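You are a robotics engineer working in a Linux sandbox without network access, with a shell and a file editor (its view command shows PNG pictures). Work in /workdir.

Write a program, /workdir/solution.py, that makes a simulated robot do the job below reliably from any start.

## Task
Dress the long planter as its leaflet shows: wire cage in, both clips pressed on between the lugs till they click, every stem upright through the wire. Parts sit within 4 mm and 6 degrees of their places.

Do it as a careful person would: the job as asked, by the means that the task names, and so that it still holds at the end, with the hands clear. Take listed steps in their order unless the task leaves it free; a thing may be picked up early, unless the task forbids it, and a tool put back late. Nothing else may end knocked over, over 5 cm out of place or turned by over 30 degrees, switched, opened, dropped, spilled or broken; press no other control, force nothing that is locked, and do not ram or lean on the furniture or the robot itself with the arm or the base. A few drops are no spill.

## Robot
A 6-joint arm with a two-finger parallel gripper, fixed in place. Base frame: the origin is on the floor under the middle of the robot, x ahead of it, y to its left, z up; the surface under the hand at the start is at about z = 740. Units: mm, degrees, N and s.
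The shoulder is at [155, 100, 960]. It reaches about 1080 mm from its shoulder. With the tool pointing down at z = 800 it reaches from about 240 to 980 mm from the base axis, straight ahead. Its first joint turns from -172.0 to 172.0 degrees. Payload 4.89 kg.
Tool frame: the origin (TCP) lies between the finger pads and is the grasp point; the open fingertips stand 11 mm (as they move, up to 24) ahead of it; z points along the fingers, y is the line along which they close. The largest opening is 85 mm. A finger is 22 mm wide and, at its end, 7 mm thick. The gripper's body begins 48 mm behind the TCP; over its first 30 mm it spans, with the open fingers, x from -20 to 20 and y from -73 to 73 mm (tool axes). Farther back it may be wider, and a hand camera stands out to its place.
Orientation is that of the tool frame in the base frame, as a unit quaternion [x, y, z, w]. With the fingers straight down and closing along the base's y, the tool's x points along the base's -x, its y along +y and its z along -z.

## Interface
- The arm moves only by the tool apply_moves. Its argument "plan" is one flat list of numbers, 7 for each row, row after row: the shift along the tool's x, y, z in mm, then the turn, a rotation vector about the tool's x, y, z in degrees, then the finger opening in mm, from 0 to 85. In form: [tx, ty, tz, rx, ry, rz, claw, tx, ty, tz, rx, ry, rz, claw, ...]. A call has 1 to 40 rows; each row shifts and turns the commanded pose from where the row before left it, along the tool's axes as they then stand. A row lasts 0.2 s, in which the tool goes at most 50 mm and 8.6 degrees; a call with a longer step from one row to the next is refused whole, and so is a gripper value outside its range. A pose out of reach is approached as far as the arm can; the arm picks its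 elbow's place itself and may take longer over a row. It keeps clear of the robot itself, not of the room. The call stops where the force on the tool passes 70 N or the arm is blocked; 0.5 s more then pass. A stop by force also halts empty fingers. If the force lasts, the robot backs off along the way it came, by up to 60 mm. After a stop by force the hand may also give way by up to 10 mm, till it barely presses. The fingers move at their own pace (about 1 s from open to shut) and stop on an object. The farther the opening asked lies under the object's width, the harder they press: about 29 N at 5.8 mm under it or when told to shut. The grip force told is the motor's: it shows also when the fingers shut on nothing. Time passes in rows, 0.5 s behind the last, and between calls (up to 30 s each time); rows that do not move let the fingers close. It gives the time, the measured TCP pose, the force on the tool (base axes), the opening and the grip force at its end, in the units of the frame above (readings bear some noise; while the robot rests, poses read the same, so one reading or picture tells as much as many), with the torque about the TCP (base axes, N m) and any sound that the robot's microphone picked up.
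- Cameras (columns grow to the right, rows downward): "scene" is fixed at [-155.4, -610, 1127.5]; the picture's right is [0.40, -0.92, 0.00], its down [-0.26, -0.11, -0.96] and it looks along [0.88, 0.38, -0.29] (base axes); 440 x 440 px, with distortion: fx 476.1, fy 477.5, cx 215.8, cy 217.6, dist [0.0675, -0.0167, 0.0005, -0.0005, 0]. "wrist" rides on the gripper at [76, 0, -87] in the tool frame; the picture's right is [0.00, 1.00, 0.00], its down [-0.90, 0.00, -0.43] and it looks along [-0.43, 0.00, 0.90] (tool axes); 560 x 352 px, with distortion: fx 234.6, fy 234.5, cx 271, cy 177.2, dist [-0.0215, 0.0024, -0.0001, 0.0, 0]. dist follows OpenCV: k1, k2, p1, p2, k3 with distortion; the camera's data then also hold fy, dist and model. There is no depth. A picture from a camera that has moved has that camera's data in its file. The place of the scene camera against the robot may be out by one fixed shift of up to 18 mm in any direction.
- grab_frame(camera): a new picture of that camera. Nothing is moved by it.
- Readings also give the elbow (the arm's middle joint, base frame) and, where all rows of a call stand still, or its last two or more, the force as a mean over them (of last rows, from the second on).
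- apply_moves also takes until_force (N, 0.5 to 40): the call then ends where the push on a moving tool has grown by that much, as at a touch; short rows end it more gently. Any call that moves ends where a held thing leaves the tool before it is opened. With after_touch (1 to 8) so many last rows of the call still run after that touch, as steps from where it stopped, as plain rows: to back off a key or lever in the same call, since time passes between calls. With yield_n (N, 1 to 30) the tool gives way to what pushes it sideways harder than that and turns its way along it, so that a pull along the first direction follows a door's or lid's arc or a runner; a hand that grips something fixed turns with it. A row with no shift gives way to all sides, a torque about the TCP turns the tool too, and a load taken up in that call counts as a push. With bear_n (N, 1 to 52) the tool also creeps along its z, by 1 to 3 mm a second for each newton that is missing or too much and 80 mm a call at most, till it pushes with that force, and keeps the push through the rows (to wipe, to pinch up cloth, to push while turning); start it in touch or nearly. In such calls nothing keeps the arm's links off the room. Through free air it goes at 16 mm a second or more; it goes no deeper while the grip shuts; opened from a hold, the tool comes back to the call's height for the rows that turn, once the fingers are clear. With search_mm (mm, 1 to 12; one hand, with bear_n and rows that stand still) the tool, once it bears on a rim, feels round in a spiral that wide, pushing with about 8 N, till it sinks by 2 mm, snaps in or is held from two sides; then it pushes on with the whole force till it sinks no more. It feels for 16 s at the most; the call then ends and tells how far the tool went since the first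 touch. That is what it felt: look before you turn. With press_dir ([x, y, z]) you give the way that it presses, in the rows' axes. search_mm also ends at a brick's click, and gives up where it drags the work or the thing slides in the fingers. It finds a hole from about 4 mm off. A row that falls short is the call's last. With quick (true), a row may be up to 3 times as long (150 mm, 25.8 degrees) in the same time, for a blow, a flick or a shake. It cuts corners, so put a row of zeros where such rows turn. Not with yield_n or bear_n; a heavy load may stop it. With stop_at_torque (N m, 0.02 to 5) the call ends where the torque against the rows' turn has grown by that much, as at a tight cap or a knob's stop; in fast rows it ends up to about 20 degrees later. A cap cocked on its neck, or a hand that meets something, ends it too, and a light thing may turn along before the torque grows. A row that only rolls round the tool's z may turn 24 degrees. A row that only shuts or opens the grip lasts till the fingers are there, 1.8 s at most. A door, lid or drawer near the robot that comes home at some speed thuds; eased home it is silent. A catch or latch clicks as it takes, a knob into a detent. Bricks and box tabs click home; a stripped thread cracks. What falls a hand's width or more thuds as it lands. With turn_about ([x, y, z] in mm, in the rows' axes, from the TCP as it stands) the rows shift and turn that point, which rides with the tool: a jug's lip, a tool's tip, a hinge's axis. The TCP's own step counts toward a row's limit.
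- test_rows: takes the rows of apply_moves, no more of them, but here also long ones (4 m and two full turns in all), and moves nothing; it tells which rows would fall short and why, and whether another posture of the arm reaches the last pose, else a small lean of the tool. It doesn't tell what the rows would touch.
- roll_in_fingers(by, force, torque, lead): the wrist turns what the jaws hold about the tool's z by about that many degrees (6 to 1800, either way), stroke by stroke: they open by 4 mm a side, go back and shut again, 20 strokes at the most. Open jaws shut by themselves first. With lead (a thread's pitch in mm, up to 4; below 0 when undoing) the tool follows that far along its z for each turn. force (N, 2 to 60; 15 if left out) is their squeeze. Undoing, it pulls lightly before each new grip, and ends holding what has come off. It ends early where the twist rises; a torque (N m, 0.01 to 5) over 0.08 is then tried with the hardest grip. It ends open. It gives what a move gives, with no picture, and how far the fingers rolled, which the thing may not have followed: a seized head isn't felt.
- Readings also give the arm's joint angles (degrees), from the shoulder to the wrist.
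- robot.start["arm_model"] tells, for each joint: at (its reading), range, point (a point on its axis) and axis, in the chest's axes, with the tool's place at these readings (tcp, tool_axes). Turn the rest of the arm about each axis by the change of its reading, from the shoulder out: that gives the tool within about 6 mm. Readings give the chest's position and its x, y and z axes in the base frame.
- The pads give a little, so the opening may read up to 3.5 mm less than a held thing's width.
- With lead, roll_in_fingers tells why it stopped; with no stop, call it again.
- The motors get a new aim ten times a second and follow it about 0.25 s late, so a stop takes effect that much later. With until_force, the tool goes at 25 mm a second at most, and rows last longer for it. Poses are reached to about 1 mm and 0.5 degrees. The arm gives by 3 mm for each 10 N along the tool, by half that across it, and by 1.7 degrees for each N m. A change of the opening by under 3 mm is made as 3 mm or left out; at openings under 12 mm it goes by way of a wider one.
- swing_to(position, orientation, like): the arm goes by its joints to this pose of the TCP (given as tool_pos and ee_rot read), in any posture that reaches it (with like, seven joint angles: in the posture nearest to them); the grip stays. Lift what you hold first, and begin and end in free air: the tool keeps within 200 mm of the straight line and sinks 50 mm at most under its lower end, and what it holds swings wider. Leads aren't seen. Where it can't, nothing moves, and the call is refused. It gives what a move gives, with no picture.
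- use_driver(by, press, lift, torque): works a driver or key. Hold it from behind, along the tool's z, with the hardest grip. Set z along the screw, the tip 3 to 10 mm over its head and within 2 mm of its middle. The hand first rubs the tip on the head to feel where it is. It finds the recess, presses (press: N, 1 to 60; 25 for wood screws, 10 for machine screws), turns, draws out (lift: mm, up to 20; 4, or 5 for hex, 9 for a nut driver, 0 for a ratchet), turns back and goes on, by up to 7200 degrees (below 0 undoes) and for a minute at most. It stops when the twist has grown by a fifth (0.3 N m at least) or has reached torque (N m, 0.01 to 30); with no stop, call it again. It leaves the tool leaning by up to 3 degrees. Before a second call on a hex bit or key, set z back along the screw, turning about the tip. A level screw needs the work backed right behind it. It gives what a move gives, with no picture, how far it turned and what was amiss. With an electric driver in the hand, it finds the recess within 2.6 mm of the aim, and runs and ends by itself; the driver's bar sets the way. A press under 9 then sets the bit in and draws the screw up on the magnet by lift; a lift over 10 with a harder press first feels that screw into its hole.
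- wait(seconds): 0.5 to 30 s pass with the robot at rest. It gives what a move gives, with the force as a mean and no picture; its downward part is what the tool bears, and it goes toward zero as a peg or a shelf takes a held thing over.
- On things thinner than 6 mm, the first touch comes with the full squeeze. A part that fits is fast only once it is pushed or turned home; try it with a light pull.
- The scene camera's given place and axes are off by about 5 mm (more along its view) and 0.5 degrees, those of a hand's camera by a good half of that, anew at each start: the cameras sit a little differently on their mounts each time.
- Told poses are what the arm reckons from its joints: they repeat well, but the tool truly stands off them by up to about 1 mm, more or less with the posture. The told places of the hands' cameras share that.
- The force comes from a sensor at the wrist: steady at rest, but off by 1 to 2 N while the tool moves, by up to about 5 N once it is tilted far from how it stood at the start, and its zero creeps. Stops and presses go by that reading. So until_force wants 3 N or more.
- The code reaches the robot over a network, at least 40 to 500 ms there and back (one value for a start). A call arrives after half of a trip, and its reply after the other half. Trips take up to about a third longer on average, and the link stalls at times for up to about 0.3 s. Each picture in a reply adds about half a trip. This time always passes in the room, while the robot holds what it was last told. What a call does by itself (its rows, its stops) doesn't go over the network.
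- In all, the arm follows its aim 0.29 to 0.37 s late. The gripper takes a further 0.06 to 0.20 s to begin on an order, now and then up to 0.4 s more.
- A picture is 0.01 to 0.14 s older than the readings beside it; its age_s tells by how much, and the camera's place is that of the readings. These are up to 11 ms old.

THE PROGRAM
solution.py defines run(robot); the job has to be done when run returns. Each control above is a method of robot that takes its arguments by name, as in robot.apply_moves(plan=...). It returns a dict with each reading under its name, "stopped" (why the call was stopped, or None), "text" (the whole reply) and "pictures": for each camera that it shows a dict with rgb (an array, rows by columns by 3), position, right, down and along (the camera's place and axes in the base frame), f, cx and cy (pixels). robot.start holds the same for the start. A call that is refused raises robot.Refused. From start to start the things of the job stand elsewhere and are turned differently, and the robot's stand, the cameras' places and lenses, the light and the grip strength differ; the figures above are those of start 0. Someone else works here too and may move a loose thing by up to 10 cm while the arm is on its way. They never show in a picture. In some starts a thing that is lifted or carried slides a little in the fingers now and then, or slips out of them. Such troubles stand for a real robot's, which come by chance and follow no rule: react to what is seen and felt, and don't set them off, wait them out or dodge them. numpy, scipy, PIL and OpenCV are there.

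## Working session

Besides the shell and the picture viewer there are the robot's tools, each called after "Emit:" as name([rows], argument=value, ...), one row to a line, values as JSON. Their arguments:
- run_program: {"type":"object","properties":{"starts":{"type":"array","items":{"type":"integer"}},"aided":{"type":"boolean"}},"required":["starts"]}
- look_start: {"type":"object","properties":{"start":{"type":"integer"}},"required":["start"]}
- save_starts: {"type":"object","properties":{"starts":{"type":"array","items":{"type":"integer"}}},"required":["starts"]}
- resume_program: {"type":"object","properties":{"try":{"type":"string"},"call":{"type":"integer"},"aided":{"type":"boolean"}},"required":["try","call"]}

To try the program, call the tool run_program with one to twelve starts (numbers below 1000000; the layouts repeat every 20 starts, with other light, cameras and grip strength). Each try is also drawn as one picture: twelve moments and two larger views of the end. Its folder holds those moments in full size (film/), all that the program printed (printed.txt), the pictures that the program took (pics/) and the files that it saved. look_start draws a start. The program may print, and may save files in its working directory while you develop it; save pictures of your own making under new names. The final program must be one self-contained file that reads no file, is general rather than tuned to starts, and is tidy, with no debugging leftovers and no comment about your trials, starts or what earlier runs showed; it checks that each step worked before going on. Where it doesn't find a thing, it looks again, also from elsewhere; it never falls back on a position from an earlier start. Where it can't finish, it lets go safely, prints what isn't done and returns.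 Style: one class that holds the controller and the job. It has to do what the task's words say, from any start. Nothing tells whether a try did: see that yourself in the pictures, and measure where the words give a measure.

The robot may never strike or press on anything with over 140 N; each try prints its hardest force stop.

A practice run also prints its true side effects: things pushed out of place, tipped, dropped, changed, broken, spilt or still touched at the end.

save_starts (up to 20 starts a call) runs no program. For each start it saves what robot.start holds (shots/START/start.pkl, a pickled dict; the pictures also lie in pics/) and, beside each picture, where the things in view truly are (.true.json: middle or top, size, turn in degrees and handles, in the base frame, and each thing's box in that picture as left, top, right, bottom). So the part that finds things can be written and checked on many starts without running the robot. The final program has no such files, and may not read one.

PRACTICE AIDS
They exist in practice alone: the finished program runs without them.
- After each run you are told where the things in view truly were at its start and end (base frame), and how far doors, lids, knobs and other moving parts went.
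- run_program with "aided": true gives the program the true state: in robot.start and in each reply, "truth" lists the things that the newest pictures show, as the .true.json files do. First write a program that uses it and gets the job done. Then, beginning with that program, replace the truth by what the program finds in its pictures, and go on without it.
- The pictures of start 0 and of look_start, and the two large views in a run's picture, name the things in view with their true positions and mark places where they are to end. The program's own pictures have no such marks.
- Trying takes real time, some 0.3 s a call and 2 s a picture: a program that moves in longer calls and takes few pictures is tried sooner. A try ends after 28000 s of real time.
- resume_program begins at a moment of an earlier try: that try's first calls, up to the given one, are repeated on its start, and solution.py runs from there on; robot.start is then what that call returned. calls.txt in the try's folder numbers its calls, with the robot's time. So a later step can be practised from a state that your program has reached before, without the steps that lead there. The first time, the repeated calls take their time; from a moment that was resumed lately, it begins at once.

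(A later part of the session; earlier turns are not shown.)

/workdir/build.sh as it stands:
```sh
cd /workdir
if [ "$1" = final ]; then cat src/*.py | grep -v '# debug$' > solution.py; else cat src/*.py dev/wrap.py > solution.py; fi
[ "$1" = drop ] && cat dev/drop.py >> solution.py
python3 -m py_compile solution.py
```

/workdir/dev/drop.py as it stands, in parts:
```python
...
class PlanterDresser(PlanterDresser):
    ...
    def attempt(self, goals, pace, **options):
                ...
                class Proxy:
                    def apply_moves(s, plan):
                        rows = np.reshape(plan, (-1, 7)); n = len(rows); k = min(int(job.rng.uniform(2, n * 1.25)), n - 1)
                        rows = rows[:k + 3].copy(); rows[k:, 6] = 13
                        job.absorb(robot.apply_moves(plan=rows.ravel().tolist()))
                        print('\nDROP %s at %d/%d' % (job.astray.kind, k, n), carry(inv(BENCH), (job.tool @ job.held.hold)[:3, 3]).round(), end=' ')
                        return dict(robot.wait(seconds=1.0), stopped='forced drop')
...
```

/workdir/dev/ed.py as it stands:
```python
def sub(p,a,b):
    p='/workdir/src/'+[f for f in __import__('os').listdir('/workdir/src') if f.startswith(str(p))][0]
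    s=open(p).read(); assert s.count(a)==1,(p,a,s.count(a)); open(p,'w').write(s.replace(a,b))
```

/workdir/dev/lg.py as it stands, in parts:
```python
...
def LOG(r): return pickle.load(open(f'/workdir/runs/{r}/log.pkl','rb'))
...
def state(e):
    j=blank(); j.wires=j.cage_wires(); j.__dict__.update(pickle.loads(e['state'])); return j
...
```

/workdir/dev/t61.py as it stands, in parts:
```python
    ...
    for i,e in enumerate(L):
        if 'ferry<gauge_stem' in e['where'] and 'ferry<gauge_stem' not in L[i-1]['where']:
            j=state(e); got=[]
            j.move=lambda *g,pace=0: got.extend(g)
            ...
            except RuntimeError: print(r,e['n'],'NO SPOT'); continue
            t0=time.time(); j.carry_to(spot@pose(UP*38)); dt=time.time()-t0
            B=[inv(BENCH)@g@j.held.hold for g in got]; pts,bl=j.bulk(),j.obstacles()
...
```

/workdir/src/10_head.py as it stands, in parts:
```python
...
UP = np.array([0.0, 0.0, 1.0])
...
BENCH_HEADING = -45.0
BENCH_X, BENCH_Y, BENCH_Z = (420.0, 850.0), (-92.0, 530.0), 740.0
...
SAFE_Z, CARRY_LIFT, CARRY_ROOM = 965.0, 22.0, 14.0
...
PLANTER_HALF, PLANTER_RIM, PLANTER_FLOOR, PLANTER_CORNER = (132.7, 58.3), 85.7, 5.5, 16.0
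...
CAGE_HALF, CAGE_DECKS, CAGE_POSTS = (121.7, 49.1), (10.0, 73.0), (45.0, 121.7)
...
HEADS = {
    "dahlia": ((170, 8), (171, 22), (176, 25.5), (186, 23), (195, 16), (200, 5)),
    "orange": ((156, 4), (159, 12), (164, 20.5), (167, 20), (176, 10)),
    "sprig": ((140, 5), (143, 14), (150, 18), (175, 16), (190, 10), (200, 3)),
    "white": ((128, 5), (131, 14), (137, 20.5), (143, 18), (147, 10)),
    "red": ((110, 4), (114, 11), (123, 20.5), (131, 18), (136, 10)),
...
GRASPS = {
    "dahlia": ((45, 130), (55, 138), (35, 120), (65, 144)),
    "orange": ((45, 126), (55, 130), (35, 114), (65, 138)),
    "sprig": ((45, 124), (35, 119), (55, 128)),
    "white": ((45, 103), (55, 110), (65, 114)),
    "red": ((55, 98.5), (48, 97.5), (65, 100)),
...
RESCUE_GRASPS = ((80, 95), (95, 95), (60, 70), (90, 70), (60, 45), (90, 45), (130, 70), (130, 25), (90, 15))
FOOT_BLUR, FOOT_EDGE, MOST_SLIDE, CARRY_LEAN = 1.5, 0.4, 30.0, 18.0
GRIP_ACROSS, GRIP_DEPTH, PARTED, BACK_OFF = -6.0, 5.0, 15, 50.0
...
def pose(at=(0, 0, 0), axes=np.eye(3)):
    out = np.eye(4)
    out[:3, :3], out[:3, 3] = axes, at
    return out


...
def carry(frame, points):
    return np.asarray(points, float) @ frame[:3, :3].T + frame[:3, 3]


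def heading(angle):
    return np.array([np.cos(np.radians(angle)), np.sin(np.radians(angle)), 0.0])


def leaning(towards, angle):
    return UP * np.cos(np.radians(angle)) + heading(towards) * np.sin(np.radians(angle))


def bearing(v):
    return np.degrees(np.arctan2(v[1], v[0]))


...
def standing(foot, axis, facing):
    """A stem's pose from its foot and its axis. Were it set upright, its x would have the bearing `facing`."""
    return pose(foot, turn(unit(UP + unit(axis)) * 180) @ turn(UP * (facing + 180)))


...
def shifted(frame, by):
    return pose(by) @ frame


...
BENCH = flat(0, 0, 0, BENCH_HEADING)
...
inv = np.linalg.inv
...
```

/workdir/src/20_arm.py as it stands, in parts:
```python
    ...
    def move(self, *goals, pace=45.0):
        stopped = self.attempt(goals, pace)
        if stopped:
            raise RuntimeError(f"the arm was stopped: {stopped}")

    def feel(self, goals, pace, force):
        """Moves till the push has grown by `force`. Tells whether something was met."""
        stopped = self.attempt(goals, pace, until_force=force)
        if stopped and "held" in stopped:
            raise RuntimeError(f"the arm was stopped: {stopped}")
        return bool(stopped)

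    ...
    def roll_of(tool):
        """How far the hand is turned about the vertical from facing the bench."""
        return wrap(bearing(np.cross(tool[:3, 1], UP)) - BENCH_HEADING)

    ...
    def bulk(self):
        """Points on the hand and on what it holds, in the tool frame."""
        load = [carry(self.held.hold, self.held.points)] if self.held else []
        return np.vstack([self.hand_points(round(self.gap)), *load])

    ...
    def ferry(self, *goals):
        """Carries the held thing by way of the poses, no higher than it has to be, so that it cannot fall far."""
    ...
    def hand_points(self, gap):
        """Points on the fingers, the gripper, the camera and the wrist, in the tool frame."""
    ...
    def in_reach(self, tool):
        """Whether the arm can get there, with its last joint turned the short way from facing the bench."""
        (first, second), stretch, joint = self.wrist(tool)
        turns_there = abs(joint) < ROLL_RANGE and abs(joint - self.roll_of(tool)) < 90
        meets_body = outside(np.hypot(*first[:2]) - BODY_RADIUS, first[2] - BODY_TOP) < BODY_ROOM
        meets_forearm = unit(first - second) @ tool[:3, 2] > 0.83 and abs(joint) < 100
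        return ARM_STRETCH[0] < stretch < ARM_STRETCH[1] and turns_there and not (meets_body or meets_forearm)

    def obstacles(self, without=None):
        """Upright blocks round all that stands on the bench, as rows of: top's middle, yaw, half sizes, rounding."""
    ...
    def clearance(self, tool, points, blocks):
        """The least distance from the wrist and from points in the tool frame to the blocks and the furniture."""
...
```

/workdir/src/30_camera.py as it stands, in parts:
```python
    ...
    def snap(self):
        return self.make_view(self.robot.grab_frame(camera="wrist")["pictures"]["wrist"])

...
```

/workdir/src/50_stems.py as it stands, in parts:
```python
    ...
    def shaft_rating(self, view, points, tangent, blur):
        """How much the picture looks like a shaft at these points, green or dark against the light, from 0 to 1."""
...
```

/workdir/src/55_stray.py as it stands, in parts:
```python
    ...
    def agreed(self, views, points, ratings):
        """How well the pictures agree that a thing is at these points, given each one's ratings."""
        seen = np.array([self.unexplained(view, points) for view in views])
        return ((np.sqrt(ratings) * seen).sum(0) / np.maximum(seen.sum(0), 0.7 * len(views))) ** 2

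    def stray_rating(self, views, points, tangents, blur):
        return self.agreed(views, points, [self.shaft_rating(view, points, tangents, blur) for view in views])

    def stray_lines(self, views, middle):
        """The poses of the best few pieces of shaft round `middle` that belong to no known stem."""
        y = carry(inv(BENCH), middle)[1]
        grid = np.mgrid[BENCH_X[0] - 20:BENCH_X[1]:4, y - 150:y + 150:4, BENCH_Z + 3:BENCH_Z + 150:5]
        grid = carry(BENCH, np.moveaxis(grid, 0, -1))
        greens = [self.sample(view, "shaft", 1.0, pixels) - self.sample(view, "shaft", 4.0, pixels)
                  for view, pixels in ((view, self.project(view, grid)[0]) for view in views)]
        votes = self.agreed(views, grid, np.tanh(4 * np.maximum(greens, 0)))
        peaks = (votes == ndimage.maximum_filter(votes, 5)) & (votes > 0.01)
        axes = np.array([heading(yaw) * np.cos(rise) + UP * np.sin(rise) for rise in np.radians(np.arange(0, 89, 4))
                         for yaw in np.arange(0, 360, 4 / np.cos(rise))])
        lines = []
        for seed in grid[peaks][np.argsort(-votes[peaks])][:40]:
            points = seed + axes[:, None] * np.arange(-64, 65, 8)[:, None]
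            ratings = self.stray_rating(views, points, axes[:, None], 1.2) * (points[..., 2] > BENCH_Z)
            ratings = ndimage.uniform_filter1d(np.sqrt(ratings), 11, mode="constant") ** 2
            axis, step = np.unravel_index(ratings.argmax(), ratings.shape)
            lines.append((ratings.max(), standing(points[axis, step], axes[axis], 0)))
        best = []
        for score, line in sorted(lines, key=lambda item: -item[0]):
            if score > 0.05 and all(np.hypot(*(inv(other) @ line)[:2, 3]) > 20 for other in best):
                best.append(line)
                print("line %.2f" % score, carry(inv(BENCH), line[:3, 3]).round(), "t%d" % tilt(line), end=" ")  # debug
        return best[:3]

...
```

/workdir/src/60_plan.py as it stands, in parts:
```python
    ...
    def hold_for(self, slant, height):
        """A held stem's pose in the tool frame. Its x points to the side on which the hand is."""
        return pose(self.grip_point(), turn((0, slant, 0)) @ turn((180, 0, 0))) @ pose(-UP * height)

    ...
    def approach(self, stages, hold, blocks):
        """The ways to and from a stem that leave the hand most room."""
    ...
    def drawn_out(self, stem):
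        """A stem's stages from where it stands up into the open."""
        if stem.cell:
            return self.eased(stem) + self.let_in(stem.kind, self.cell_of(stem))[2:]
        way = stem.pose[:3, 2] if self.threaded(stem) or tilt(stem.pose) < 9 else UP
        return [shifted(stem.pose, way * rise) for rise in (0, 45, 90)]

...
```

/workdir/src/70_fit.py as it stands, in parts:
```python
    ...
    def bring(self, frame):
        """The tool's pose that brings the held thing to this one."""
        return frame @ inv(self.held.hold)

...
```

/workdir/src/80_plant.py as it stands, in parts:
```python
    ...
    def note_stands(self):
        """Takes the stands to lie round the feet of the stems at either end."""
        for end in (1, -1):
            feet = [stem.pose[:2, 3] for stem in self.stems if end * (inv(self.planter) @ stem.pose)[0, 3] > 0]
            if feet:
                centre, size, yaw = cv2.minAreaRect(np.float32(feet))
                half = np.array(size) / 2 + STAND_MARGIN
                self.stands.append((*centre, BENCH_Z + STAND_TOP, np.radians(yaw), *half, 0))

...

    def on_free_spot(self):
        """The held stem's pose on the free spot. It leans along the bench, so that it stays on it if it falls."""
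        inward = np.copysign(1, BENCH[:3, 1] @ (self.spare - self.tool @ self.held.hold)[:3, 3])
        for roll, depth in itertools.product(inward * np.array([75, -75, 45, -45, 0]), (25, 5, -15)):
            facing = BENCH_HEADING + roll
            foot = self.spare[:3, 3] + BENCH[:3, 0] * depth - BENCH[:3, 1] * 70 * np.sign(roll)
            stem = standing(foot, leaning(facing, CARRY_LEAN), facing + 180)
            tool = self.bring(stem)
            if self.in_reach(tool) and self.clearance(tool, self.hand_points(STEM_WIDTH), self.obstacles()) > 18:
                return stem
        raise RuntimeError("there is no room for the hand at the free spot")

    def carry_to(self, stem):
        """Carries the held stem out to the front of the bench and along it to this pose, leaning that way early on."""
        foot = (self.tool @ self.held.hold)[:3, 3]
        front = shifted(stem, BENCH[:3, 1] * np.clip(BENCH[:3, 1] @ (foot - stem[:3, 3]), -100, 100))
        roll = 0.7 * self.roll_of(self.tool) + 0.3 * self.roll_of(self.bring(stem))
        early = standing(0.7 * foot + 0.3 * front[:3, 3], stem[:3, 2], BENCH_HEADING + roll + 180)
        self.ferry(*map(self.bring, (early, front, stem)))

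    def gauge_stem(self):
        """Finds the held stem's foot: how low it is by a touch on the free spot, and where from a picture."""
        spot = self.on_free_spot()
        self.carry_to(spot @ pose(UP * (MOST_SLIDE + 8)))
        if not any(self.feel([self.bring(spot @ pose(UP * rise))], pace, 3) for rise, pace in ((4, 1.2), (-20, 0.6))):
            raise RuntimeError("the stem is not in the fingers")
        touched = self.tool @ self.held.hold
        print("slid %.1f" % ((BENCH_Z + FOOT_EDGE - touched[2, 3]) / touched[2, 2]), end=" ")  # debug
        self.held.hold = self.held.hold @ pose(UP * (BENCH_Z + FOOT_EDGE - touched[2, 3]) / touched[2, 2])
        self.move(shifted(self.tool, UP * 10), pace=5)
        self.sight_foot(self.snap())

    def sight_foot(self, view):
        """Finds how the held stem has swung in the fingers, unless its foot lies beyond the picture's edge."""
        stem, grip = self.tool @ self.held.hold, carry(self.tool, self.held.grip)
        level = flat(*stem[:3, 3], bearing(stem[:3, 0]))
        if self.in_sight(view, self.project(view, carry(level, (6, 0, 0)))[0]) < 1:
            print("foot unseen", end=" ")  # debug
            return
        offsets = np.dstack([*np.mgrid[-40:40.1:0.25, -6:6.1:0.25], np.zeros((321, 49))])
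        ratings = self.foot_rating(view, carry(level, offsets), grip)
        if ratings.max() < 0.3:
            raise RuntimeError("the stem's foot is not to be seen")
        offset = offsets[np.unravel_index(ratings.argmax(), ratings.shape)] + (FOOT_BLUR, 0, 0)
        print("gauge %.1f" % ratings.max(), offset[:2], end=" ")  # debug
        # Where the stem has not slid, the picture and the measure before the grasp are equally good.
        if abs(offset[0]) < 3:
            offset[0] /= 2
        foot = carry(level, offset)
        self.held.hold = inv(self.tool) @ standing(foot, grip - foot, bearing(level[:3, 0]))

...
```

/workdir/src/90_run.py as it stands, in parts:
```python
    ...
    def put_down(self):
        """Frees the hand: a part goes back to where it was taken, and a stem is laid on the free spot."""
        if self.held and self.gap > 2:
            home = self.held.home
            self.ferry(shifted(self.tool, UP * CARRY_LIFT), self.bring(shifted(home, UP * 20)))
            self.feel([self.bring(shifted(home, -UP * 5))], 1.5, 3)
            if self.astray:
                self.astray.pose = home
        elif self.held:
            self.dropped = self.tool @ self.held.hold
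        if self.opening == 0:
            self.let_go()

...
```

```bash
cd /workdir && cat > dev/t63.py <<'E'
exec(open('/workdir/dev/lg.py').read())
L=LOG('037_start57'); e=L[395]; j=state(e); j.gap=5
print(e['where'], carry(inv(BENCH),j.planter[:3,3]), bearing((inv(BENCH)@j.planter)[:3,0]))
for s in j.stands: print(carry(inv(BENCH),s[:3]),np.degrees(s[3])+45,s[4:])
for s in j.stems: print(s.kind,s.cell,carry(inv(BENCH),s.pose[:3,3]).round(),end='; ')
stem=SimpleNamespace(kind='sprig',cell=None,missed=[],pose=BENCH@standing(np.array([597,290,742.5]),np.array([9,-99,7.]),0))
print()
for g in RESCUE_GRASPS+GRASPS['sprig']:
    w=j.approach(j.drawn_out(stem),j.hold_for(*g),j.obstacles(stem)); print(g,round(w.room,1),getattr(w,'side',None), [round(j.clearance(t,j.hand_points(15),j.obstacles(stem))) for t in getattr(w,'leaving',[])])
E
python3 dev/t63.py; cat src/50_stems.py | sed -n 1,225p
```

```text
snap<measure_stray<find_stray<recover<next_stem<plant<persist<dress [688.39 240.81 740.  ] -89.23939660977257
[632.96  -6.92 786.  ] 96.15306854248047 (np.float64(49.37202453613281), np.float64(106.49542999267578), 0)
[601.1  454.76 786.  ] 86.7794075012207 (np.float64(49.323102951049805), np.float64(107.09479522705078), 0)
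[650.11  94.18 786.  ] 74.72826194763184 (np.float64(126.1675796508789), np.float64(100.78797149658203), 0)
[625.04 345.06 786.  ] 107.5555191040039 (np.float64(135.91098022460938), np.float64(101.38180541992188), 0)
dahlia (np.float64(0.0), 0.0) [688. 242. 746.]; orange (np.float64(45.0), 0.0) [688. 195. 745.]; white None [629. 423. 745.]; red None [571. 427. 745.]; white None [687. 419. 745.]; red None [511. 432. 746.]; sprig None [701. -31. 745.]; red None [602.  18. 745.]; red None [543.  12. 745.]; white None [659.  26. 745.]; white None [717.  32. 745.]; 
(80, 95) -37.7 106 [-33, -24, -15, -2, 10, 58]
(95, 95) -36.6 110 [-33, -25, -20, -7, 3, 59]
(60, 70) -36.1 52 [-36, -24, -14, -1, 0, 12]
(90, 70) -40.6 44 [-39, -31, -23, -24, -22, -13]
(60, 45) -45.7 72 [-43, -34, -22, -3, 28, 56]
(90, 45) -46.7 56 [-45, -32, -17, 2, 4, 10]
(130, 70) -41.3 52 [-40, -40, -26, -19, -19, -10]
(130, 25) -56.1 66 [-54, -46, -33, -18, -14, 0]
(90, 15) -48.7 50 [-48, -33, -18, 2, 13, 22]
(45, 124) -41.0 66 [-39, -30, -18, -17, -4, 24]
(35, 119) -40.4 76 [-38, -31, -19, -15, -13, 0]
(55, 128) -41.8 74 [-39, -31, -17, -5, 7, 54]

    # ------------------------------------------------------------------ finding stems

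    def shaft_rating(self, view, points, tangent, blur):
        """How much the picture looks like a shaft at these points, green or dark against the light, from 0 to 1."""
        pixels, scale = self.project(view, points)
        reach = scale * (STEM_RADIUS + 1) + blur
        left, on, right = self.across(view, "shaft", blur, points, tangent, reach)
        green = on - (left + right) / 2 - 0.3 * np.abs(left - right)
        left, on, right = self.across(view, "grey", blur, points, tangent, reach)
        dark = 0.2 * (np.minimum(left, right) - on - 0.2)
        return np.tanh(3 * np.maximum(np.maximum(green, dark), 0)) * self.in_sight(view, pixels)

    def fit_shaft(self, views, stem, heights, seen=None, blurs=(2.0, 1.0), oddity=lambda foot, axis: 0.0):
        """Shifts and tilts a stem's pose till its shaft matches at those heights that each view has `seen`."""
        seen = np.ones((len(views), len(heights))) if seen is None else seen
        middle = pose(UP * heights.mean())

        def moved(s):
            return stem @ middle @ nudge([s[0], s[1], 0, s[2], s[3], 0]) @ inv(middle)

        def ratings(trial, blur):
            points = carry(trial, heights[:, None] * UP)
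            return seen * [self.shaft_rating(view, points, trial[:3, 2], blur) for view in views]

        def score(trial, blur):
            return ratings(trial, blur).sum() - oddity(trial[:3, 3], trial[:3, 2])

        for blur in blurs:
            stem = moved(self.climb(lambda s: score(moved(s), blur) - 0.01 * s @ s, (1, 1, 1.5, 1.5)))
        return stem, ratings(stem, blurs[-1]).sum(1) / np.maximum(seen.sum(1), 1)

    def shaft_candidates(self, views, middle, reach):
        """Places round `middle` where all pictures show an upright shaft over the stand's top."""
        cell = 2.0
        grid = np.mgrid[-reach:reach:cell, -reach:reach:cell].transpose(1, 2, 0) + middle[:2]
        votes = np.zeros((len(views),) + grid.shape[:2])
        for vote, view in zip(votes, views):
            for height in range(50, 110, 6):
                points = np.dstack([grid, np.full(vote.shape, BENCH_Z + STAND_FLOOR + height)])
                vote += self.shaft_rating(view, points, UP, 1.5) / 10
        score = np.sqrt(votes).mean(0) ** 2
        peaks = (score == ndimage.maximum_filter(score, 7)) & (score > 0.06)
        return [flat(*place, BENCH_Z + STAND_FLOOR) for place in grid[peaks][np.argsort(-score[peaks])][:25]]

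    def head_rating(self, view, stem, kind):
        """The share of the place of this kind's head that has its colour, or None if it is out of sight."""
        low, high = HEADS[kind][0][0], HEADS[kind][-1][0]
        spots = [(0, 0, 0)] + [radius * heading(a) for radius in (5, 10) for a in range(0, 360, 45)]
        pixels = self.project(view, carry(stem, np.array(spots) + UP * min((low + high) / 2, low + 18)))[0]
        if not self.in_sight(view, pixels).all():
            return None
        wire, yellow, grey = (self.sample(view, layer, 1.0, pixels) for layer in ("wire", "yellow", "grey"))
        red, green = -wire, 0.6 * wire + 0.4 * yellow
        return np.mean({
            "dahlia": (red > 0.35) & (red < 1.2) & (yellow < 0.17),
            "orange": (red > 0.65) & (yellow > 0.1),
            "sprig": (green > 0.06) & (red < 0.02),
            "white": 0.8 * ((green < 0.08) & (red < 0.25) & (grey > np.median(view.log) - 0.4)),
            "red": (red > 0.85) & (yellow < 0.15),
        }[kind])

    def name_stem(self, views, stem):
        """The kind whose head the pictures show on this shaft, and how surely."""
        votes = {}
        for kind in HEADS:
            ratings = [rating for view in views if (rating := self.head_rating(view, stem, kind)) is not None]
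            votes[kind] = np.mean(np.sqrt(ratings)) ** 2 if len(ratings) > 1 else 0.0
        kind = max(votes, key=votes.get)
        return kind, votes[kind]

    def stems_in(self, views, middle):
        """The stems that stand round `middle` outside the planter."""
        found = []
        for place in self.shaft_candidates(views, middle, 200):
            stem, _ = self.fit_shaft(views, place, np.arange(STAND_TOP, 108, 2))
            kind, _ = self.name_stem(views, stem)
            stem, ratings = self.fit_shaft(views, stem, np.arange(STAND_TOP, HEADS[kind][0][0] - 8, 2), blurs=(1.0,))
            kind, sureness = self.name_stem(views, stem)
            shaft = np.mean(np.sqrt(ratings)) ** 2 * (2.5 if kind == "sprig" else 1)
            if shaft > 0.18 and sureness > 0.45 and tilt(stem) < 9 and not self.over_planter(stem[:3, 3]):
                found.append(SimpleNamespace(kind=kind, pose=stem, score=shaft * sureness, cell=None, missed=[]))
        return found

    # ------------------------------------------------------------------ measuring stems

    def over_planter(self, point):
        return (np.abs(carry(inv(self.planter), point)[:2]) < PLANTER_HALF).all()

    def bare_heights(self, stem):
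        """The heights over the foot at which a standing stem's shaft can be seen."""
        return np.arange(6 if self.over_planter(stem.pose[:3, 3]) else STAND_TOP, HEADS[stem.kind][0][0] - 4, 2.0)

    def visible(self, eye, points, stem):
        """Which points of a stem no head, no other shaft, the planter or the side table hides from the eye."""
        def at(z):
            part = np.maximum((z - points[..., 2:]) / (eye[2] - points[..., 2:]), 0)
            return points + part * (eye - points), part[..., 0] > 0

        crossing, below = at(self.planter[2, 3] + PLANTER_RIM)
        x, y, _ = np.moveaxis(np.abs(carry(inv(self.planter), crossing)), -1, 0)
        inside = (x < CLIP_X - CLIP_HALF[1] - 3) & (y < PLANTER_HALF[1] - 4)
        beyond = (x > PLANTER_HALF[0] + 4) | (y > PLANTER_HALF[1] + 4)
        clear = ~below | (inside if self.over_planter(stem.pose[:3, 3]) else beyond)
        x, y, _ = np.moveaxis(carry(inv(BENCH), at(SIDE_TABLE_CORNER[2])[0]), -1, 0)
        clear &= (x < SIDE_TABLE_CORNER[0]) | (y > SIDE_TABLE_CORNER[1])
        rays = unit(points - eye)
        for other in self.stems:
            foot, axis = other.pose[:3, 3], other.pose[:3, 2]
            for height, radius in HEADS[other.kind]:
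                crossing, below = at(foot[2] + height)
                clear &= ~below | (np.linalg.norm(crossing - foot - axis * height, axis=-1) > radius + 2)
            if other is not stem:
                normal = np.cross(axis, rays)
                height = (np.cross(eye - foot, rays) * normal).sum(-1) / (normal ** 2).sum(-1)
                clear &= (np.abs(unit(normal) @ (foot - eye)) > 6.5) | (height < 0) | (height > HEADS[other.kind][0][0])
        return clear

    @staticmethod
    def insight(eye, stem, heights):
        """What a view of a shaft at these heights tells about the places of its foot and of its point 100 mm up."""
        ray = carry(stem, UP * 70) - eye
        side = unit(np.cross(UP, ray))[:2]
        rows = np.hstack([np.outer(1 - heights / 100, side), np.outer(heights / 100, side)])
        return rows.T @ rows * np.hypot(*unit(ray)[:2]) * 250 ** 2 / (ray @ ray)

    @staticmethod
    def doubt(insights):
        """About how many mm a fit to views with these insights may be off."""
        return np.trace(inv(sum(insights) + 1e-3 * np.eye(4))) ** 0.5

    def viewpoints_for(self, stem):
        """Tool poses for looking at a standing stem: the pair that tells most, then the best from other sides."""
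        heights = self.bare_heights(stem)
        points = carry(stem.pose, heights[:, None] * UP)
        tools, insights = [], []
        for roll in range(-150, 151, 15):
            for slant in (22, 34, 46):
                tool = self.viewpoint(points.mean(0), BENCH_HEADING + roll, slant)
                if self.in_reach(tool) and self.clearance(tool, self.hand_points(85), []) > 20:
                    eye = carry(tool, CAMERA_AT)
                    seen = heights[self.visible(eye, points, stem)]
                    tools.append(tool)
                    insights.append(self.insight(eye, stem.pose, seen) * (1 - abs(roll) / 900))

        def doubt(chosen):
            return self.doubt([insights[i] for i in chosen])

        def worst_doubt(added):
            """The doubt with one more view, should an earlier one have shown nothing, nor those like it."""
            return max(doubt([i for i in (*chosen, added) if abs(rolls[i] - rolls[blind]) > 20]) for blind in chosen)

        rolls = [self.roll_of(tool) for tool in tools]
        chosen = sorted(min(itertools.combinations(range(len(tools)), 2), key=doubt),
                        key=lambda i: abs(rolls[i] - self.roll_of(self.tool)))
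        while len(chosen) < 5:
            chosen.append(min(set(range(len(tools))) - set(chosen), key=worst_doubt))
        return [tools[i] for i in chosen]

    def oddity(self, cell, feet, axes):
        """How unlikely a stem that was set into this cell is to stand so: far from its rest, or through other cells."""
        if not cell:
            return 0.0
        odd = 0.7 * np.log1p(np.sum((feet - self.at_rest(cell)[:3, 3])[..., :2] ** 2, -1) / 4)
        for deck in CAGE_DECKS:
            off = np.linalg.norm((feet + axes * deck - carry(self.cage, (*cell, 0)))[..., :2], axis=-1)
            odd = odd + np.clip(off - CELL_PLAY, 0, 2.5) ** 2
        return odd

    def fit_standing(self, stem, views, reach):
        """The likeliest pose of a standing stem within `reach` of its cell or place, and how well it shows."""
        heights, eyes = self.bare_heights(stem), [view.told[:3, 3] for view in views]
        deck, oddity = CAGE_DECKS[1], functools.partial(self.oddity, stem.cell)
        pivot = carry(self.cage, (*stem.cell, deck)) if stem.cell else carry(stem.pose, UP * deck)
        steps = range(-reach, reach + 1, 2)
        pivots = pivot + np.array([[(x, y, 0)] for x in steps for y in steps if np.hypot(x, y) < reach + 0.5])
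        leans = [(x, y, 0) for x in range(-4, 5) for y in range(-4, 5) if np.hypot(x, y) < 4.5]
        axes = unit(UP + 0.045 * np.array(leans))
        points = pivots[:, None] + axes[:, None] * (heights[::3, None] - deck)
        score = -oddity(pivots - axes * deck, axes) - 0.1 * np.linalg.norm(pivots - pivot, axis=-1)
        for view, eye in zip(views, eyes):
            seen = self.visible(eye, points[:, [len(axes) // 2]], stem)
            score = score + 3 * np.sum(self.shaft_rating(view, points, UP, 2.0) * seen, -1)
        place, axis = np.unravel_index(score.argmax(), score.shape)
        fitted = standing(pivots[place, 0] - axes[axis] * deck, axes[axis], 0)
        for blur in (2.0, 1.0):
            points = carry(fitted, heights[:, None] * UP)
            seen = np.array([self.visible(eye, points, stem) * self.in_sight(view, self.project(view, points)[0])
                             for view, eye in zip(views, eyes)])
            fitted, ratings = self.fit_shaft(views, fitted, heights, seen, (blur,), oddity)
        shown = ratings > (0.09 if stem.kind == "sprig" else 0.15)
        doubt = self.doubt([self.insight(eye, fitted, heights[(row > 0.5) & good])
                            for eye, row, good in zip(eyes, seen, shown)])
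        self.debug = ratings, seen.sum(1), doubt  # debug
        clear = doubt < 2.2 and tilt(fitted) < 20 and np.linalg.norm(carry(fitted, UP * deck) - pivot) < reach + 1.5
        fitted = fitted @ pose(UP * (stem.pose - fitted)[2, 3])
        return SimpleNamespace(pose=fitted, score=ratings @ seen.sum(1), clear=clear, doubt=doubt)

    def measure_stem(self, stem, content=lambda: True):
        """Looks at a standing stem from side after side, till it shows well and the result is `content`.

        Updates its pose and those of its neighbours. Gives the views, or None if it is not there.
        A planted stem whose shaft is too dim is known by its head.
        """
        views = []
        for tool in self.viewpoints_for(stem):
            self.travel(tool)
            views.append(self.snap())
            if len(views) > 1:
                fit = self.fit_standing(stem, views, 6 if stem.cell else 14)
                if fit.clear:
                    stem.pose = fit.pose
                    if content() or len(views) > 3:
                        break
        if not fit.clear:
            wide = self.fit_standing(stem, views, 24)
            if wide.clear and wide.score > 1.5 * fit.score:
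                stem.pose = wide.pose
            elif not stem.cell or sum((self.head_rating(view, stem.pose, stem.kind) or 0) > 0.4 for view in views) < 2:
                return None
        for other in self.stems:
            if 0 < distance(other.pose, stem.pose) < 80:
                fit = self.fit_standing(other, views, 6 if other.cell else 14)
                other.pose = fit.pose if fit.clear else other.pose
        return views
```

```bash
cd /workdir && cp -r src src_037 && python3 - <<'E'
exec(open('/workdir/dev/ed.py').read())
sub(80,'''        """Takes the stands to lie round the feet of the stems at either end."""
        for end in (1, -1):
            feet = [stem.pose[:2, 3] for stem in self.stems if end * (inv(self.planter) @ stem.pose)[0, 3] > 0]
''','''        """Takes the stands to lie round the feet of the stems that wait at either end."""
        for end in (1, -1):
            feet = [stem.pose[:2, 3] for stem in self.stems
                    if not stem.cell and end * (inv(self.planter) @ stem.pose)[0, 3] > 0]
''')
E
sed -i 's/j.gap=5$/j.gap=5; j.stands=j.stands[:2]/' dev/t63.py; cat >> dev/t63.py <<'E'
for name,ax,ft in (('sprig',(12,-99,7),(627,290)),('sprig',(0,-99,7),(610,290)),('white',(0,-99,10),(607,290)),('white',(-13,-99,10),(626,290)),('red',(-15,-99,13),(626,290)),('dahlia',(-12,-99,10),(626,310))):
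    ax=np.array(ax,float); 
    if name=='sprig' and ax[0]>0: ax[0]*=-1
    stem=SimpleNamespace(kind=name,cell=None,missed=[],pose=BENCH@standing(np.array([*ft,742.5]),ax,0))
    print(name,ft,[(g,round(j.approach(j.drawn_out(stem),j.hold_for(*g),j.obstacles(stem)).room)) for g in RESCUE_GRASPS[:4]+GRASPS[name]+((90,HEADS[name][0][0]-16),(75,HEADS[name][0][0]-14))])
E
python3 dev/t63.py | tail -19
```

```text
dahlia (np.float64(0.0), 0.0) [688. 242. 746.]; orange (np.float64(45.0), 0.0) [688. 195. 745.]; white None [629. 423. 745.]; red None [571. 427. 745.]; white None [687. 419. 745.]; red None [511. 432. 746.]; sprig None [701. -31. 745.]; red None [602.  18. 745.]; red None [543.  12. 745.]; white None [659.  26. 745.]; white None [717.  32. 745.]; 
(80, 95) -1.0 74 [-1, 8, 18, 27, 28, 64]
(95, 95) -1.8 62 [-1, -2, 3, 15, 15, 20]
(60, 70) -2.3 66 [-2, -2, 1, 18, 21, 85]
(90, 70) -1.9 64 [-2, -1, 8, 20, 20, 26]
(60, 45) -3.7 64 [-4, -2, 1, 16, 21, 29]
(90, 45) -2.2 60 [-2, -2, 3, 13, 13, 19]
(130, 70) -12.4 76 [-12, -4, -12, -11, -11, -10]
(130, 25) -19.6 52 [-18, -19, -20, -17, -14, 0]
(90, 15) -3.9 58 [-4, -2, 0, 16, 21, 33]
(45, 124) -15.8 58 [-12, -14, -16, -15, -4, 30]
(35, 119) -16.9 52 [-16, -16, -16, -15, -10, 14]
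(55, 128) -6.2 74 [-6, -4, -6, -5, 7, 54]
sprig (627, 290) [((80, 95), -2), ((95, 95), -3), ((60, 70), -4), ((90, 70), -4), ((45, 124), -7), ((35, 119), -17), ((55, 128), -1), ((90, 124), -1), ((75, 126), 0)]
sprig (610, 290) [((80, 95), -2), ((95, 95), -2), ((60, 70), -3), ((90, 70), -2), ((45, 124), -16), ((35, 119), -18), ((55, 128), -3), ((90, 124), -1), ((75, 126), 0)]
white (607, 290) [((80, 95), 2), ((95, 95), -1), ((60, 70), -2), ((90, 70), -2), ((45, 103), -3), ((55, 110), 1), ((65, 114), 2), ((90, 112), 2), ((75, 114), 3)]
white (626, 290) [((80, 95), 0), ((95, 95), -2), ((60, 70), -2), ((90, 70), -2), ((45, 103), -1), ((55, 110), 0), ((65, 114), 2), ((90, 112), 1), ((75, 114), 3)]
red (626, 290) [((80, 95), 2), ((95, 95), -1), ((60, 70), -2), ((90, 70), -2), ((55, 98.5), 2), ((48, 97.5), 2), ((65, 100), 3), ((90, 94), 0), ((75, 96), 2)]
dahlia (626, 310) [((80, 95), -1), ((95, 95), -2), ((60, 70), -2), ((90, 70), -2), ((45, 130), 1), ((55, 138), 3), ((35, 120), -14), ((65, 144), 4), ((90, 154), 5), ((75, 156), 6)]
```

```bash
cd /workdir && python3 dev/lg.py d 037_start3 232 250 orange | cut -c1-200; sed -n 60,125p src/70_fit.py
```

```text
232 snap<measure_stray<find_stray<recover< [698 170 833] y-4 t3 [566 -15 792] y44 t83
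233 travel<measure_stray<find_stray<recove uvz  594.5  -24.5  990.4 r  -0 s 19 F[1 0 0] g16.0   [698 170 833] y-4 t3 [566 -15 792] y44 t83
234 snap<measure_stray<find_stray<recover< [698 170 833] y-4 t3 [566 -15 792] y44 t83
235 travel<measure_stray<find_stray<recove uvz  446.8  -25.5  990.0 r  -0 s 21 F[ 0 -1  1] g16.0   [698 170 833] y-4 t3 [566 -15 792] y44 t83
236 snap<measure_stray<find_stray<recover< [698 170 833] y-4 t3 [566 -15 792] y44 t83
237 travel<measure_stray<find_stray<recove uvz  514.4  -80.1  990.1 r  80 s 16 F[0 0 1] g16.0   [698 170 833] y-4 t3 [566 -15 792] y44 t83
238 snap<measure_stray<find_stray<recover< [698 170 833] y-4 t3 [566 -15 792] y44 t83
239 travel<take_stem<fetch<plant<persist<d uvz  447.4  -58.2  898.3 r  15 s 47 F[-1 -2  3] g16.0   [698 170 833] y-4 t3 [566 -15 792] y44 t83
240 feel<take_stem<fetch<plant<persist<dre uvz  465.8  -50.8  819.3 r  16 s 49 F[-2 -2  2] g16.0   [698 170 833] y-4 t3 [566 -15 792] y44 t83
241 feel<take_stem<fetch<plant<persist<dre uvz  491.4  -34.3  794.3 r  14 s 47 F[-2 -2  2] g16.0   [698 170 833] y-4 t3 [566 -15 792] y44 t83
242 grip<take_stem<fetch<plant<persist<dre uvz  491.3  -34.2  794.2 r  14 s 47 F[-1 -2  2] g5.2   [698 170 833] y-4 t3 [566 -15 792] y44 t83
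243 take_stem<fetch<plant<persist<dress    uvz  490.2  -34.6  884.8 r  14 s 47 F[-1 -2  2] g5.2   [698 170 833] y-4 t3 [565 -15 882] y44 t83
244 ferry<put_down<persist<dress           uvz  519.8  280.7  845.6 r -92 s 33 F[ 0 -4  4] g5.2 stopped in row 33: the force on the tool passed its limit at  [698 170 833] y-4 t3 [518 206 823] y-28 t9
245 grip<persist<dress                     uvz  517.0  280.8  854.8 r -91 s 35 F[ 1 -2  1] g20.0  heard: thud, thud [698 170 833] y-4 t3 [609 173 130] y-172 t164
246 travel<measure_stray<find_stray<recove uvz  532.3   38.6 1007.9 r -80 s 18 F[ 1 -1  0] g20.0  heard: thud, thud [698 170 833] y-4 t3 [870 102  10] y-114 t85
247 travel<look<survey_stems<take_stock<ne uvz  571.3  425.3 1037.1 r  10 s 26 F[-1 -2  1] g20.0   [698 170 833] y-4 t3 [870 102  10] y-114 t85
248 snap<look<survey_stems<take_stock<next [698 170 833] y-4 t3 [870 102  10] y-114 t85
249 travel<look<survey_stems<take_stock<ne uvz  588.7  366.0 1029.6 r  50 s 31 F[-1  0  1] g20.0   [698 170 833] y-4 t3 [870 102  10] y-114 t85
250 snap<look<survey_stems<take_stock<next [698 170 833] y-4 t3 [870 102  10] y-114 t85
        if self.feel([tool], 20, 6):
            raise RuntimeError(f"something is in the way of the {name}")
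        hold = inv(self.tool) @ frame
        hold[1, 3] = 0.0
        self.grip(0)
        if abs(self.gap - width) > 4:
            raise RuntimeError(f"the fingers missed the {name}")
        self.held = SimpleNamespace(hold=hold, points=part_points(name), home=frame)

    def bring(self, frame):
        """The tool's pose that brings the held thing to this one."""
        return frame @ inv(self.held.hold)

    def height_over(self, frame):
        return (inv(frame) @ self.tool @ self.held.hold)[2, 3]

    def let_go(self):
        self.grip(min(self.gap + 15, 85))
        self.move(self.lifted(self.tool @ pose(-UP * 25), 0), pace=15)
        self.move(self.lifted(self.tool, 55))

    def gauge_cage(self, view):
        """Finds how the cage hangs in the fingers."""
        grip = pose(UP * HANDLE_TOP)
        start = self.tool @ self.held.hold @ grip

        def match(step, blur):
            return self.cage_match([view], start @ nudge(step) @ inv(grip), blur)

        def refined(step):
            for blur in (1.5, 0.7):
                step = step + self.climb(lambda s: 100 * match(step + s, blur), (1, 1, 1, 0.5, 0.5, 0.5))
            return step

        trials = itertools.product([0], (-4, 0, 4), range(0, -10, -2), range(-10, 11, 2), (-4, 0, 4), [0])
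        starts = np.array([np.zeros(6), *sorted(trials, key=lambda trial: match(trial, 1.5))[-6:]])
        step = max(map(refined, starts), key=lambda step: match(step, 0.7))
        print("cage hold", step, "%.2f" % match(step, 0.7))  # debug
        if match(step, 0.7) < 0.35 or np.abs(step[3:]).max() > 10:
            raise RuntimeError("the cage hangs askew")
        self.held.hold = inv(self.tool) @ start @ nudge(step) @ inv(grip)

    def set_cage(self):
        """Sets the cage in the middle of the planter. Its place on the bench serves as a free spot from then on."""
        self.locate_planter()
        seat, tried = self.planter @ pose(UP * PLANTER_FLOOR), self.dropped is not None or self.cage is not None
        cage = self.find("cage", self.cage_match, seat if tried else None)[0]
        self.spare = self.spare if tried else cage
        self.pick_up("cage", cage, cage @ pointing_down(UP * CAGE_GRIP, 90), CAGE_WIDTH, self.cage_match)
        self.ferry(shifted(self.tool, UP * CARRY_LIFT), self.bring(shifted(seat, UP * (PLANTER_RIM + 22))))
        for _ in range(2):
            view = self.snap()
            planter, score = self.fit_flat(self.planter_match, [view], self.planter)
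            print("planter %.2f %.1f" % (score, distance(planter, self.planter)))  # debug
            if score < 0.35 or distance(planter, self.planter) > 2.5:
                raise RuntimeError("the planter has moved")
            self.gauge_cage(view)
            self.move(self.bring(shifted(seat, UP * (PLANTER_RIM + 4))), pace=15)
            if not self.feel([self.bring(shifted(seat, UP * 5))], 4, 4):
                self.feel([self.bring(shifted(seat, -UP * 3))], 1, 4)
            print("cage z %.1f" % self.height_over(seat))  # debug
            if self.height_over(seat) < 3.5:
                break
            self.move(self.bring(shifted(seat, UP * (PLANTER_RIM + 22))), pace=15)
        else:
            raise RuntimeError("the cage does not go in")
```

```bash
cd /workdir && python3 - <<'E'
exec(open('/workdir/dev/ed.py').read())
sub(55,'''    def stray_rating(self, views, points, tangents, blur):
        return self.agreed(views, points, [self.shaft_rating(view, points, tangents, blur) for view in views])
''','''    def among_wires(self, points):
        return (np.abs(carry(inv(self.cage), points)) < (*PLANTER_HALF, CAGE_DECKS[1] + 6)).all(-1)

    def stray_rating(self, views, points, tangents, blur):
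        """How well an unknown shaft shows at these points. What runs level through the cage is its wire."""
        wire = self.among_wires(points) & (np.abs(tangents[..., 2]) < 0.4)
        return ~wire * self.agreed(views, points, [self.shaft_rating(view, points, tangents, blur) for view in views])
''')
sub(55,"votes = self.agreed(views, grid, np.tanh(4 * np.maximum(greens, 0)))","votes = self.agreed(views, grid, np.tanh(4 * np.maximum(greens, 0))) * ~self.among_wires(grid)")
s=open('/workdir/src/80_plant.py').read()
a=s.index('    def on_free_spot'); b=s.index('    def sight_foot')
s=s[:a]+'''    def on_free_spot(self):
        """The held stem's pose on the free spot. It leans far over, so that it would not tumble if it fell."""
        points, blocks = self.bulk(), self.obstacles()
        rolls = sorted((75, -75, 55, -55), key=lambda roll: abs(roll - self.roll_of(self.tool)))
        for roll, depth in itertools.product(rolls, (25, 5, -15)):
            facing = BENCH_HEADING + roll
            foot = self.spare[:3, 3] + BENCH[:3, 0] * depth - heading(facing) * 90
            stem = standing(foot, leaning(facing, CARRY_LEAN), facing + 180)
            tool = self.bring(stem)
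            aloft = carry(tool, points)[:, 2] > BENCH_Z + 20
            if self.in_reach(tool) and self.clearance(tool, points[aloft], blocks) > CARRY_ROOM:
                return stem
        raise RuntimeError("there is no room for the hand at the free spot")

    def carry_to(self, stem):
        """Carries the held stem out to the front of the bench and along it to this pose."""
        tool, along = self.bring(stem), BENCH[:3, 1]
        self.ferry(shifted(tool, along * np.clip(along @ (self.tool - tool)[:3, 3], -80, 80)), tool)

    def gauge_stem(self):
        """Finds the held stem's foot: how low it is by a touch on the free spot, and where from a picture."""
        spot = self.on_free_spot()
        self.carry_to(shifted(spot @ pose(UP * MOST_SLIDE), UP * 14))
        if not any(self.feel([self.bring(spot @ pose(UP * rise))], pace, 3) for rise, pace in ((8, 2), (-25, 0.8))):
            raise RuntimeError("the stem is not in the fingers")
        touched = self.tool @ self.held.hold
        print("slid %.1f" % ((BENCH_Z + FOOT_EDGE - touched[2, 3]) / touched[2, 2]), end=" ")  # debug
        self.held.hold = self.held.hold @ pose(UP * (BENCH_Z + FOOT_EDGE - touched[2, 3]) / touched[2, 2])
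        self.move(shifted(self.tool, UP * 10), pace=5)
        self.sight_foot(self.snap())

'''+s[b:]
open('/workdir/src/80_plant.py','w').write(s)
sub(10,"FOOT_BLUR, FOOT_EDGE, MOST_SLIDE, CARRY_LEAN = 1.5, 0.4, 30.0, 18.0","FOOT_BLUR, FOOT_EDGE, MOST_SLIDE, CARRY_LEAN = 0.8, 0.8, 30.0, 60.0")
sub(90,'''            self.ferry(shifted(self.tool, UP * CARRY_LIFT), self.bring(shifted(home, UP * 20)))
            self.feel([self.bring(shifted(home, -UP * 5))], 1.5, 3)
''','''            self.ferry(shifted(self.tool, UP * CARRY_LIFT), self.bring(shifted(home, UP * 110)))
            any(self.feel([self.bring(shifted(home, UP * rise))], pace, 4) for rise, pace in ((15, 5), (-5, 1.5)))
''')
E
sed -i 's/spot@pose(UP\*38)/shifted(spot@pose(UP*30),UP*14)/; s/ferry<gauge_stem/ferry<carry_to/g' dev/t61.py; sed -i "s/j=state(e); got=\[\]/j=state(L[i-1]); j.stands=j.stands[:2]; j.gap=5; got=[]/" dev/t61.py; python3 dev/t61.py 037_start11 037_start56 | cut -c1-200; grep -c "gauge_stem" runs/037_start11/out.txt
```

```text
037_start11 105 dahlia [613. 448. 841.] r0 [ 14  16   0 101   0   1 489 178  55   0] z [100, 94, 60, 71, 89, 89, 41]
037_start11 129 orange [678. 450. 841.] r-18 [ 15  15   0 157   0   1 489 283 -55   0] z [100, 156, 157, 128, 45, 41, 65, 29]
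037_start11 155 orange [376.  68. 759.] r41 [ 11  14   0  41   0   0 489 178  55   0] z [18, 31, 33, 41, 41, 29]
037_start11 179 orange [635. -34. 913.] r-2 [ 14  18   0 182   0   1 489 283 -55   0] z [173, 179, 181, 59, 53, 41, 41]
037_start11 204 sprig [742. 453. 841.] r-16 [ 17  15   0 183   0   1 489 283 -55   0] z [100, 167, 179, 183, 143, 46, 41, 41, 29]
037_start11 256 sprig [506. 301. 767.] r-90 [  7  18   0  41   0   0 509 292 -75   0] z [27, 26, 41, 29]
037_start11 280 sprig [700. -27. 841.] r-176 [ 20  14   0 190   4   3 509 292 -75   0] z [101, 179, 189, 190, 158, 128, 53, 65, 29, 29]
037_start11 324 sprig [507. 301. 766.] r-87 [  7  17   0  41   0   0 509 292 -75   0] z [26, 26, 41, 29]
037_start11 347 white [716.  34. 865.] r-119 [ 15  13   0 242   3   2 509 292 -75   0] z [125, 240, 242, 129, 45, 41, 41, 29]
037_start11 401 white [506. 302. 767.] r-89 [  7  17   0  41   0   0 509 292 -75   0] z [26, 26, 41, 29]
037_start11 425 white [709. 391. 912.] r-82 [ 16  21   0 194   0   2 509 292 -75   0] z [172, 192, 193, 186, 159, 41, 41, 41]
037_start11 451 white [767. 395. 841.] r-47 [ 18  18   0 195   0   2 469 283 -55   0] z [101, 181, 193, 184, 178, 42, 41, 41, 41]
037_start56 95 dahlia [603. 500. 841.] r-1 [ 17  16   0 170   0   2 482 272 -55   0] z [101, 167, 154, 50, 46, 45, 41, 41, 29]
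037_start56 212 dahlia [488. 292. 767.] r-77 [  7  17   0  41   0   0 502 281 -75   0] z [26, 26, 41, 28]
037_start56 221 dahlia [607. 229. 980.] r0 [ 16  26   0 240   0   0 482 167  55   0] z [240, 204, 169, 134, 99, 64, 41, 41]
037_start56 262 orange [667. 500. 841.] r-9 [ 17  18   0 193   0   2 482 272 -55   0] z [101, 192, 191, 171, 46, 46, 41, 41, 29]
037_start56 288 orange [366. 104. 760.] r18 [ 11  20   0  41   0   0 482 167  55   0] z [20, 32, 33, 41, 41, 29]
037_start56 313 orange [702. -39. 841.] r-15 [ 15  22   0 193   2   1 482 272 -55   0] z [101, 191, 180, 67, 68, 41, 41, 29]
037_start56 338 sprig [731. 499. 841.] r-23 [ 19  14   0 186   0   2 482 272 -55   0] z [101, 180, 179, 181, 186, 73, 47, 41, 41, 29]
037_start56 362 sprig [767. -38. 841.] r-3 [ 17  14   0 192   1   2 482 272 -55   0] z [101, 192, 191, 147, 70, 58, 29, 41, 29]
037_start56 386 white [753. 437. 841.] r101 [ 17  10   0 243   4   2 502 158  75   0] z [101, 132, 239, 242, 130, 70, 41, 41, 29]
037_start56 452 white [695. 439. 841.] r-89 [ 17  21   0 195   0   2 502 281 -75   0] z [101, 193, 193, 185, 180, 46, 41, 41, 29]
037_start56 478 white [787.  23. 842.] r-84 [ 18  15   0 245   4   2 502 281 -75   0] z [102, 122, 242, 244, 130, 66, 41, 41, 41]
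037_start56 504 white [479. -24. 779.] r50 [ 11  19   0  43   0   0 482 167  55   0] z [38, 36, 34, 41, 41, 29]
24
mean [ 14.29  17.01   0.   149.59   0.75   1.17 492.99 254.36 -34.15   0.1 ]
min [  7.     9.98   0.    41.     0.     0.   468.84 157.78 -75.15   0.02]
max [ 20.    26.     0.   244.58   4.     3.   508.99 292.24  75.07   0.2 ]
0
```

```bash
cd /workdir && sed -i 's/^CAP = .*/CAP = 450/' dev/wrap.py && sed -i 's/job.rng.uniform(2, n \* 1.25)/job.rng.uniform(3, n * 1.3)/' dev/drop.py && sh build.sh drop
```

```text
(no output)
```

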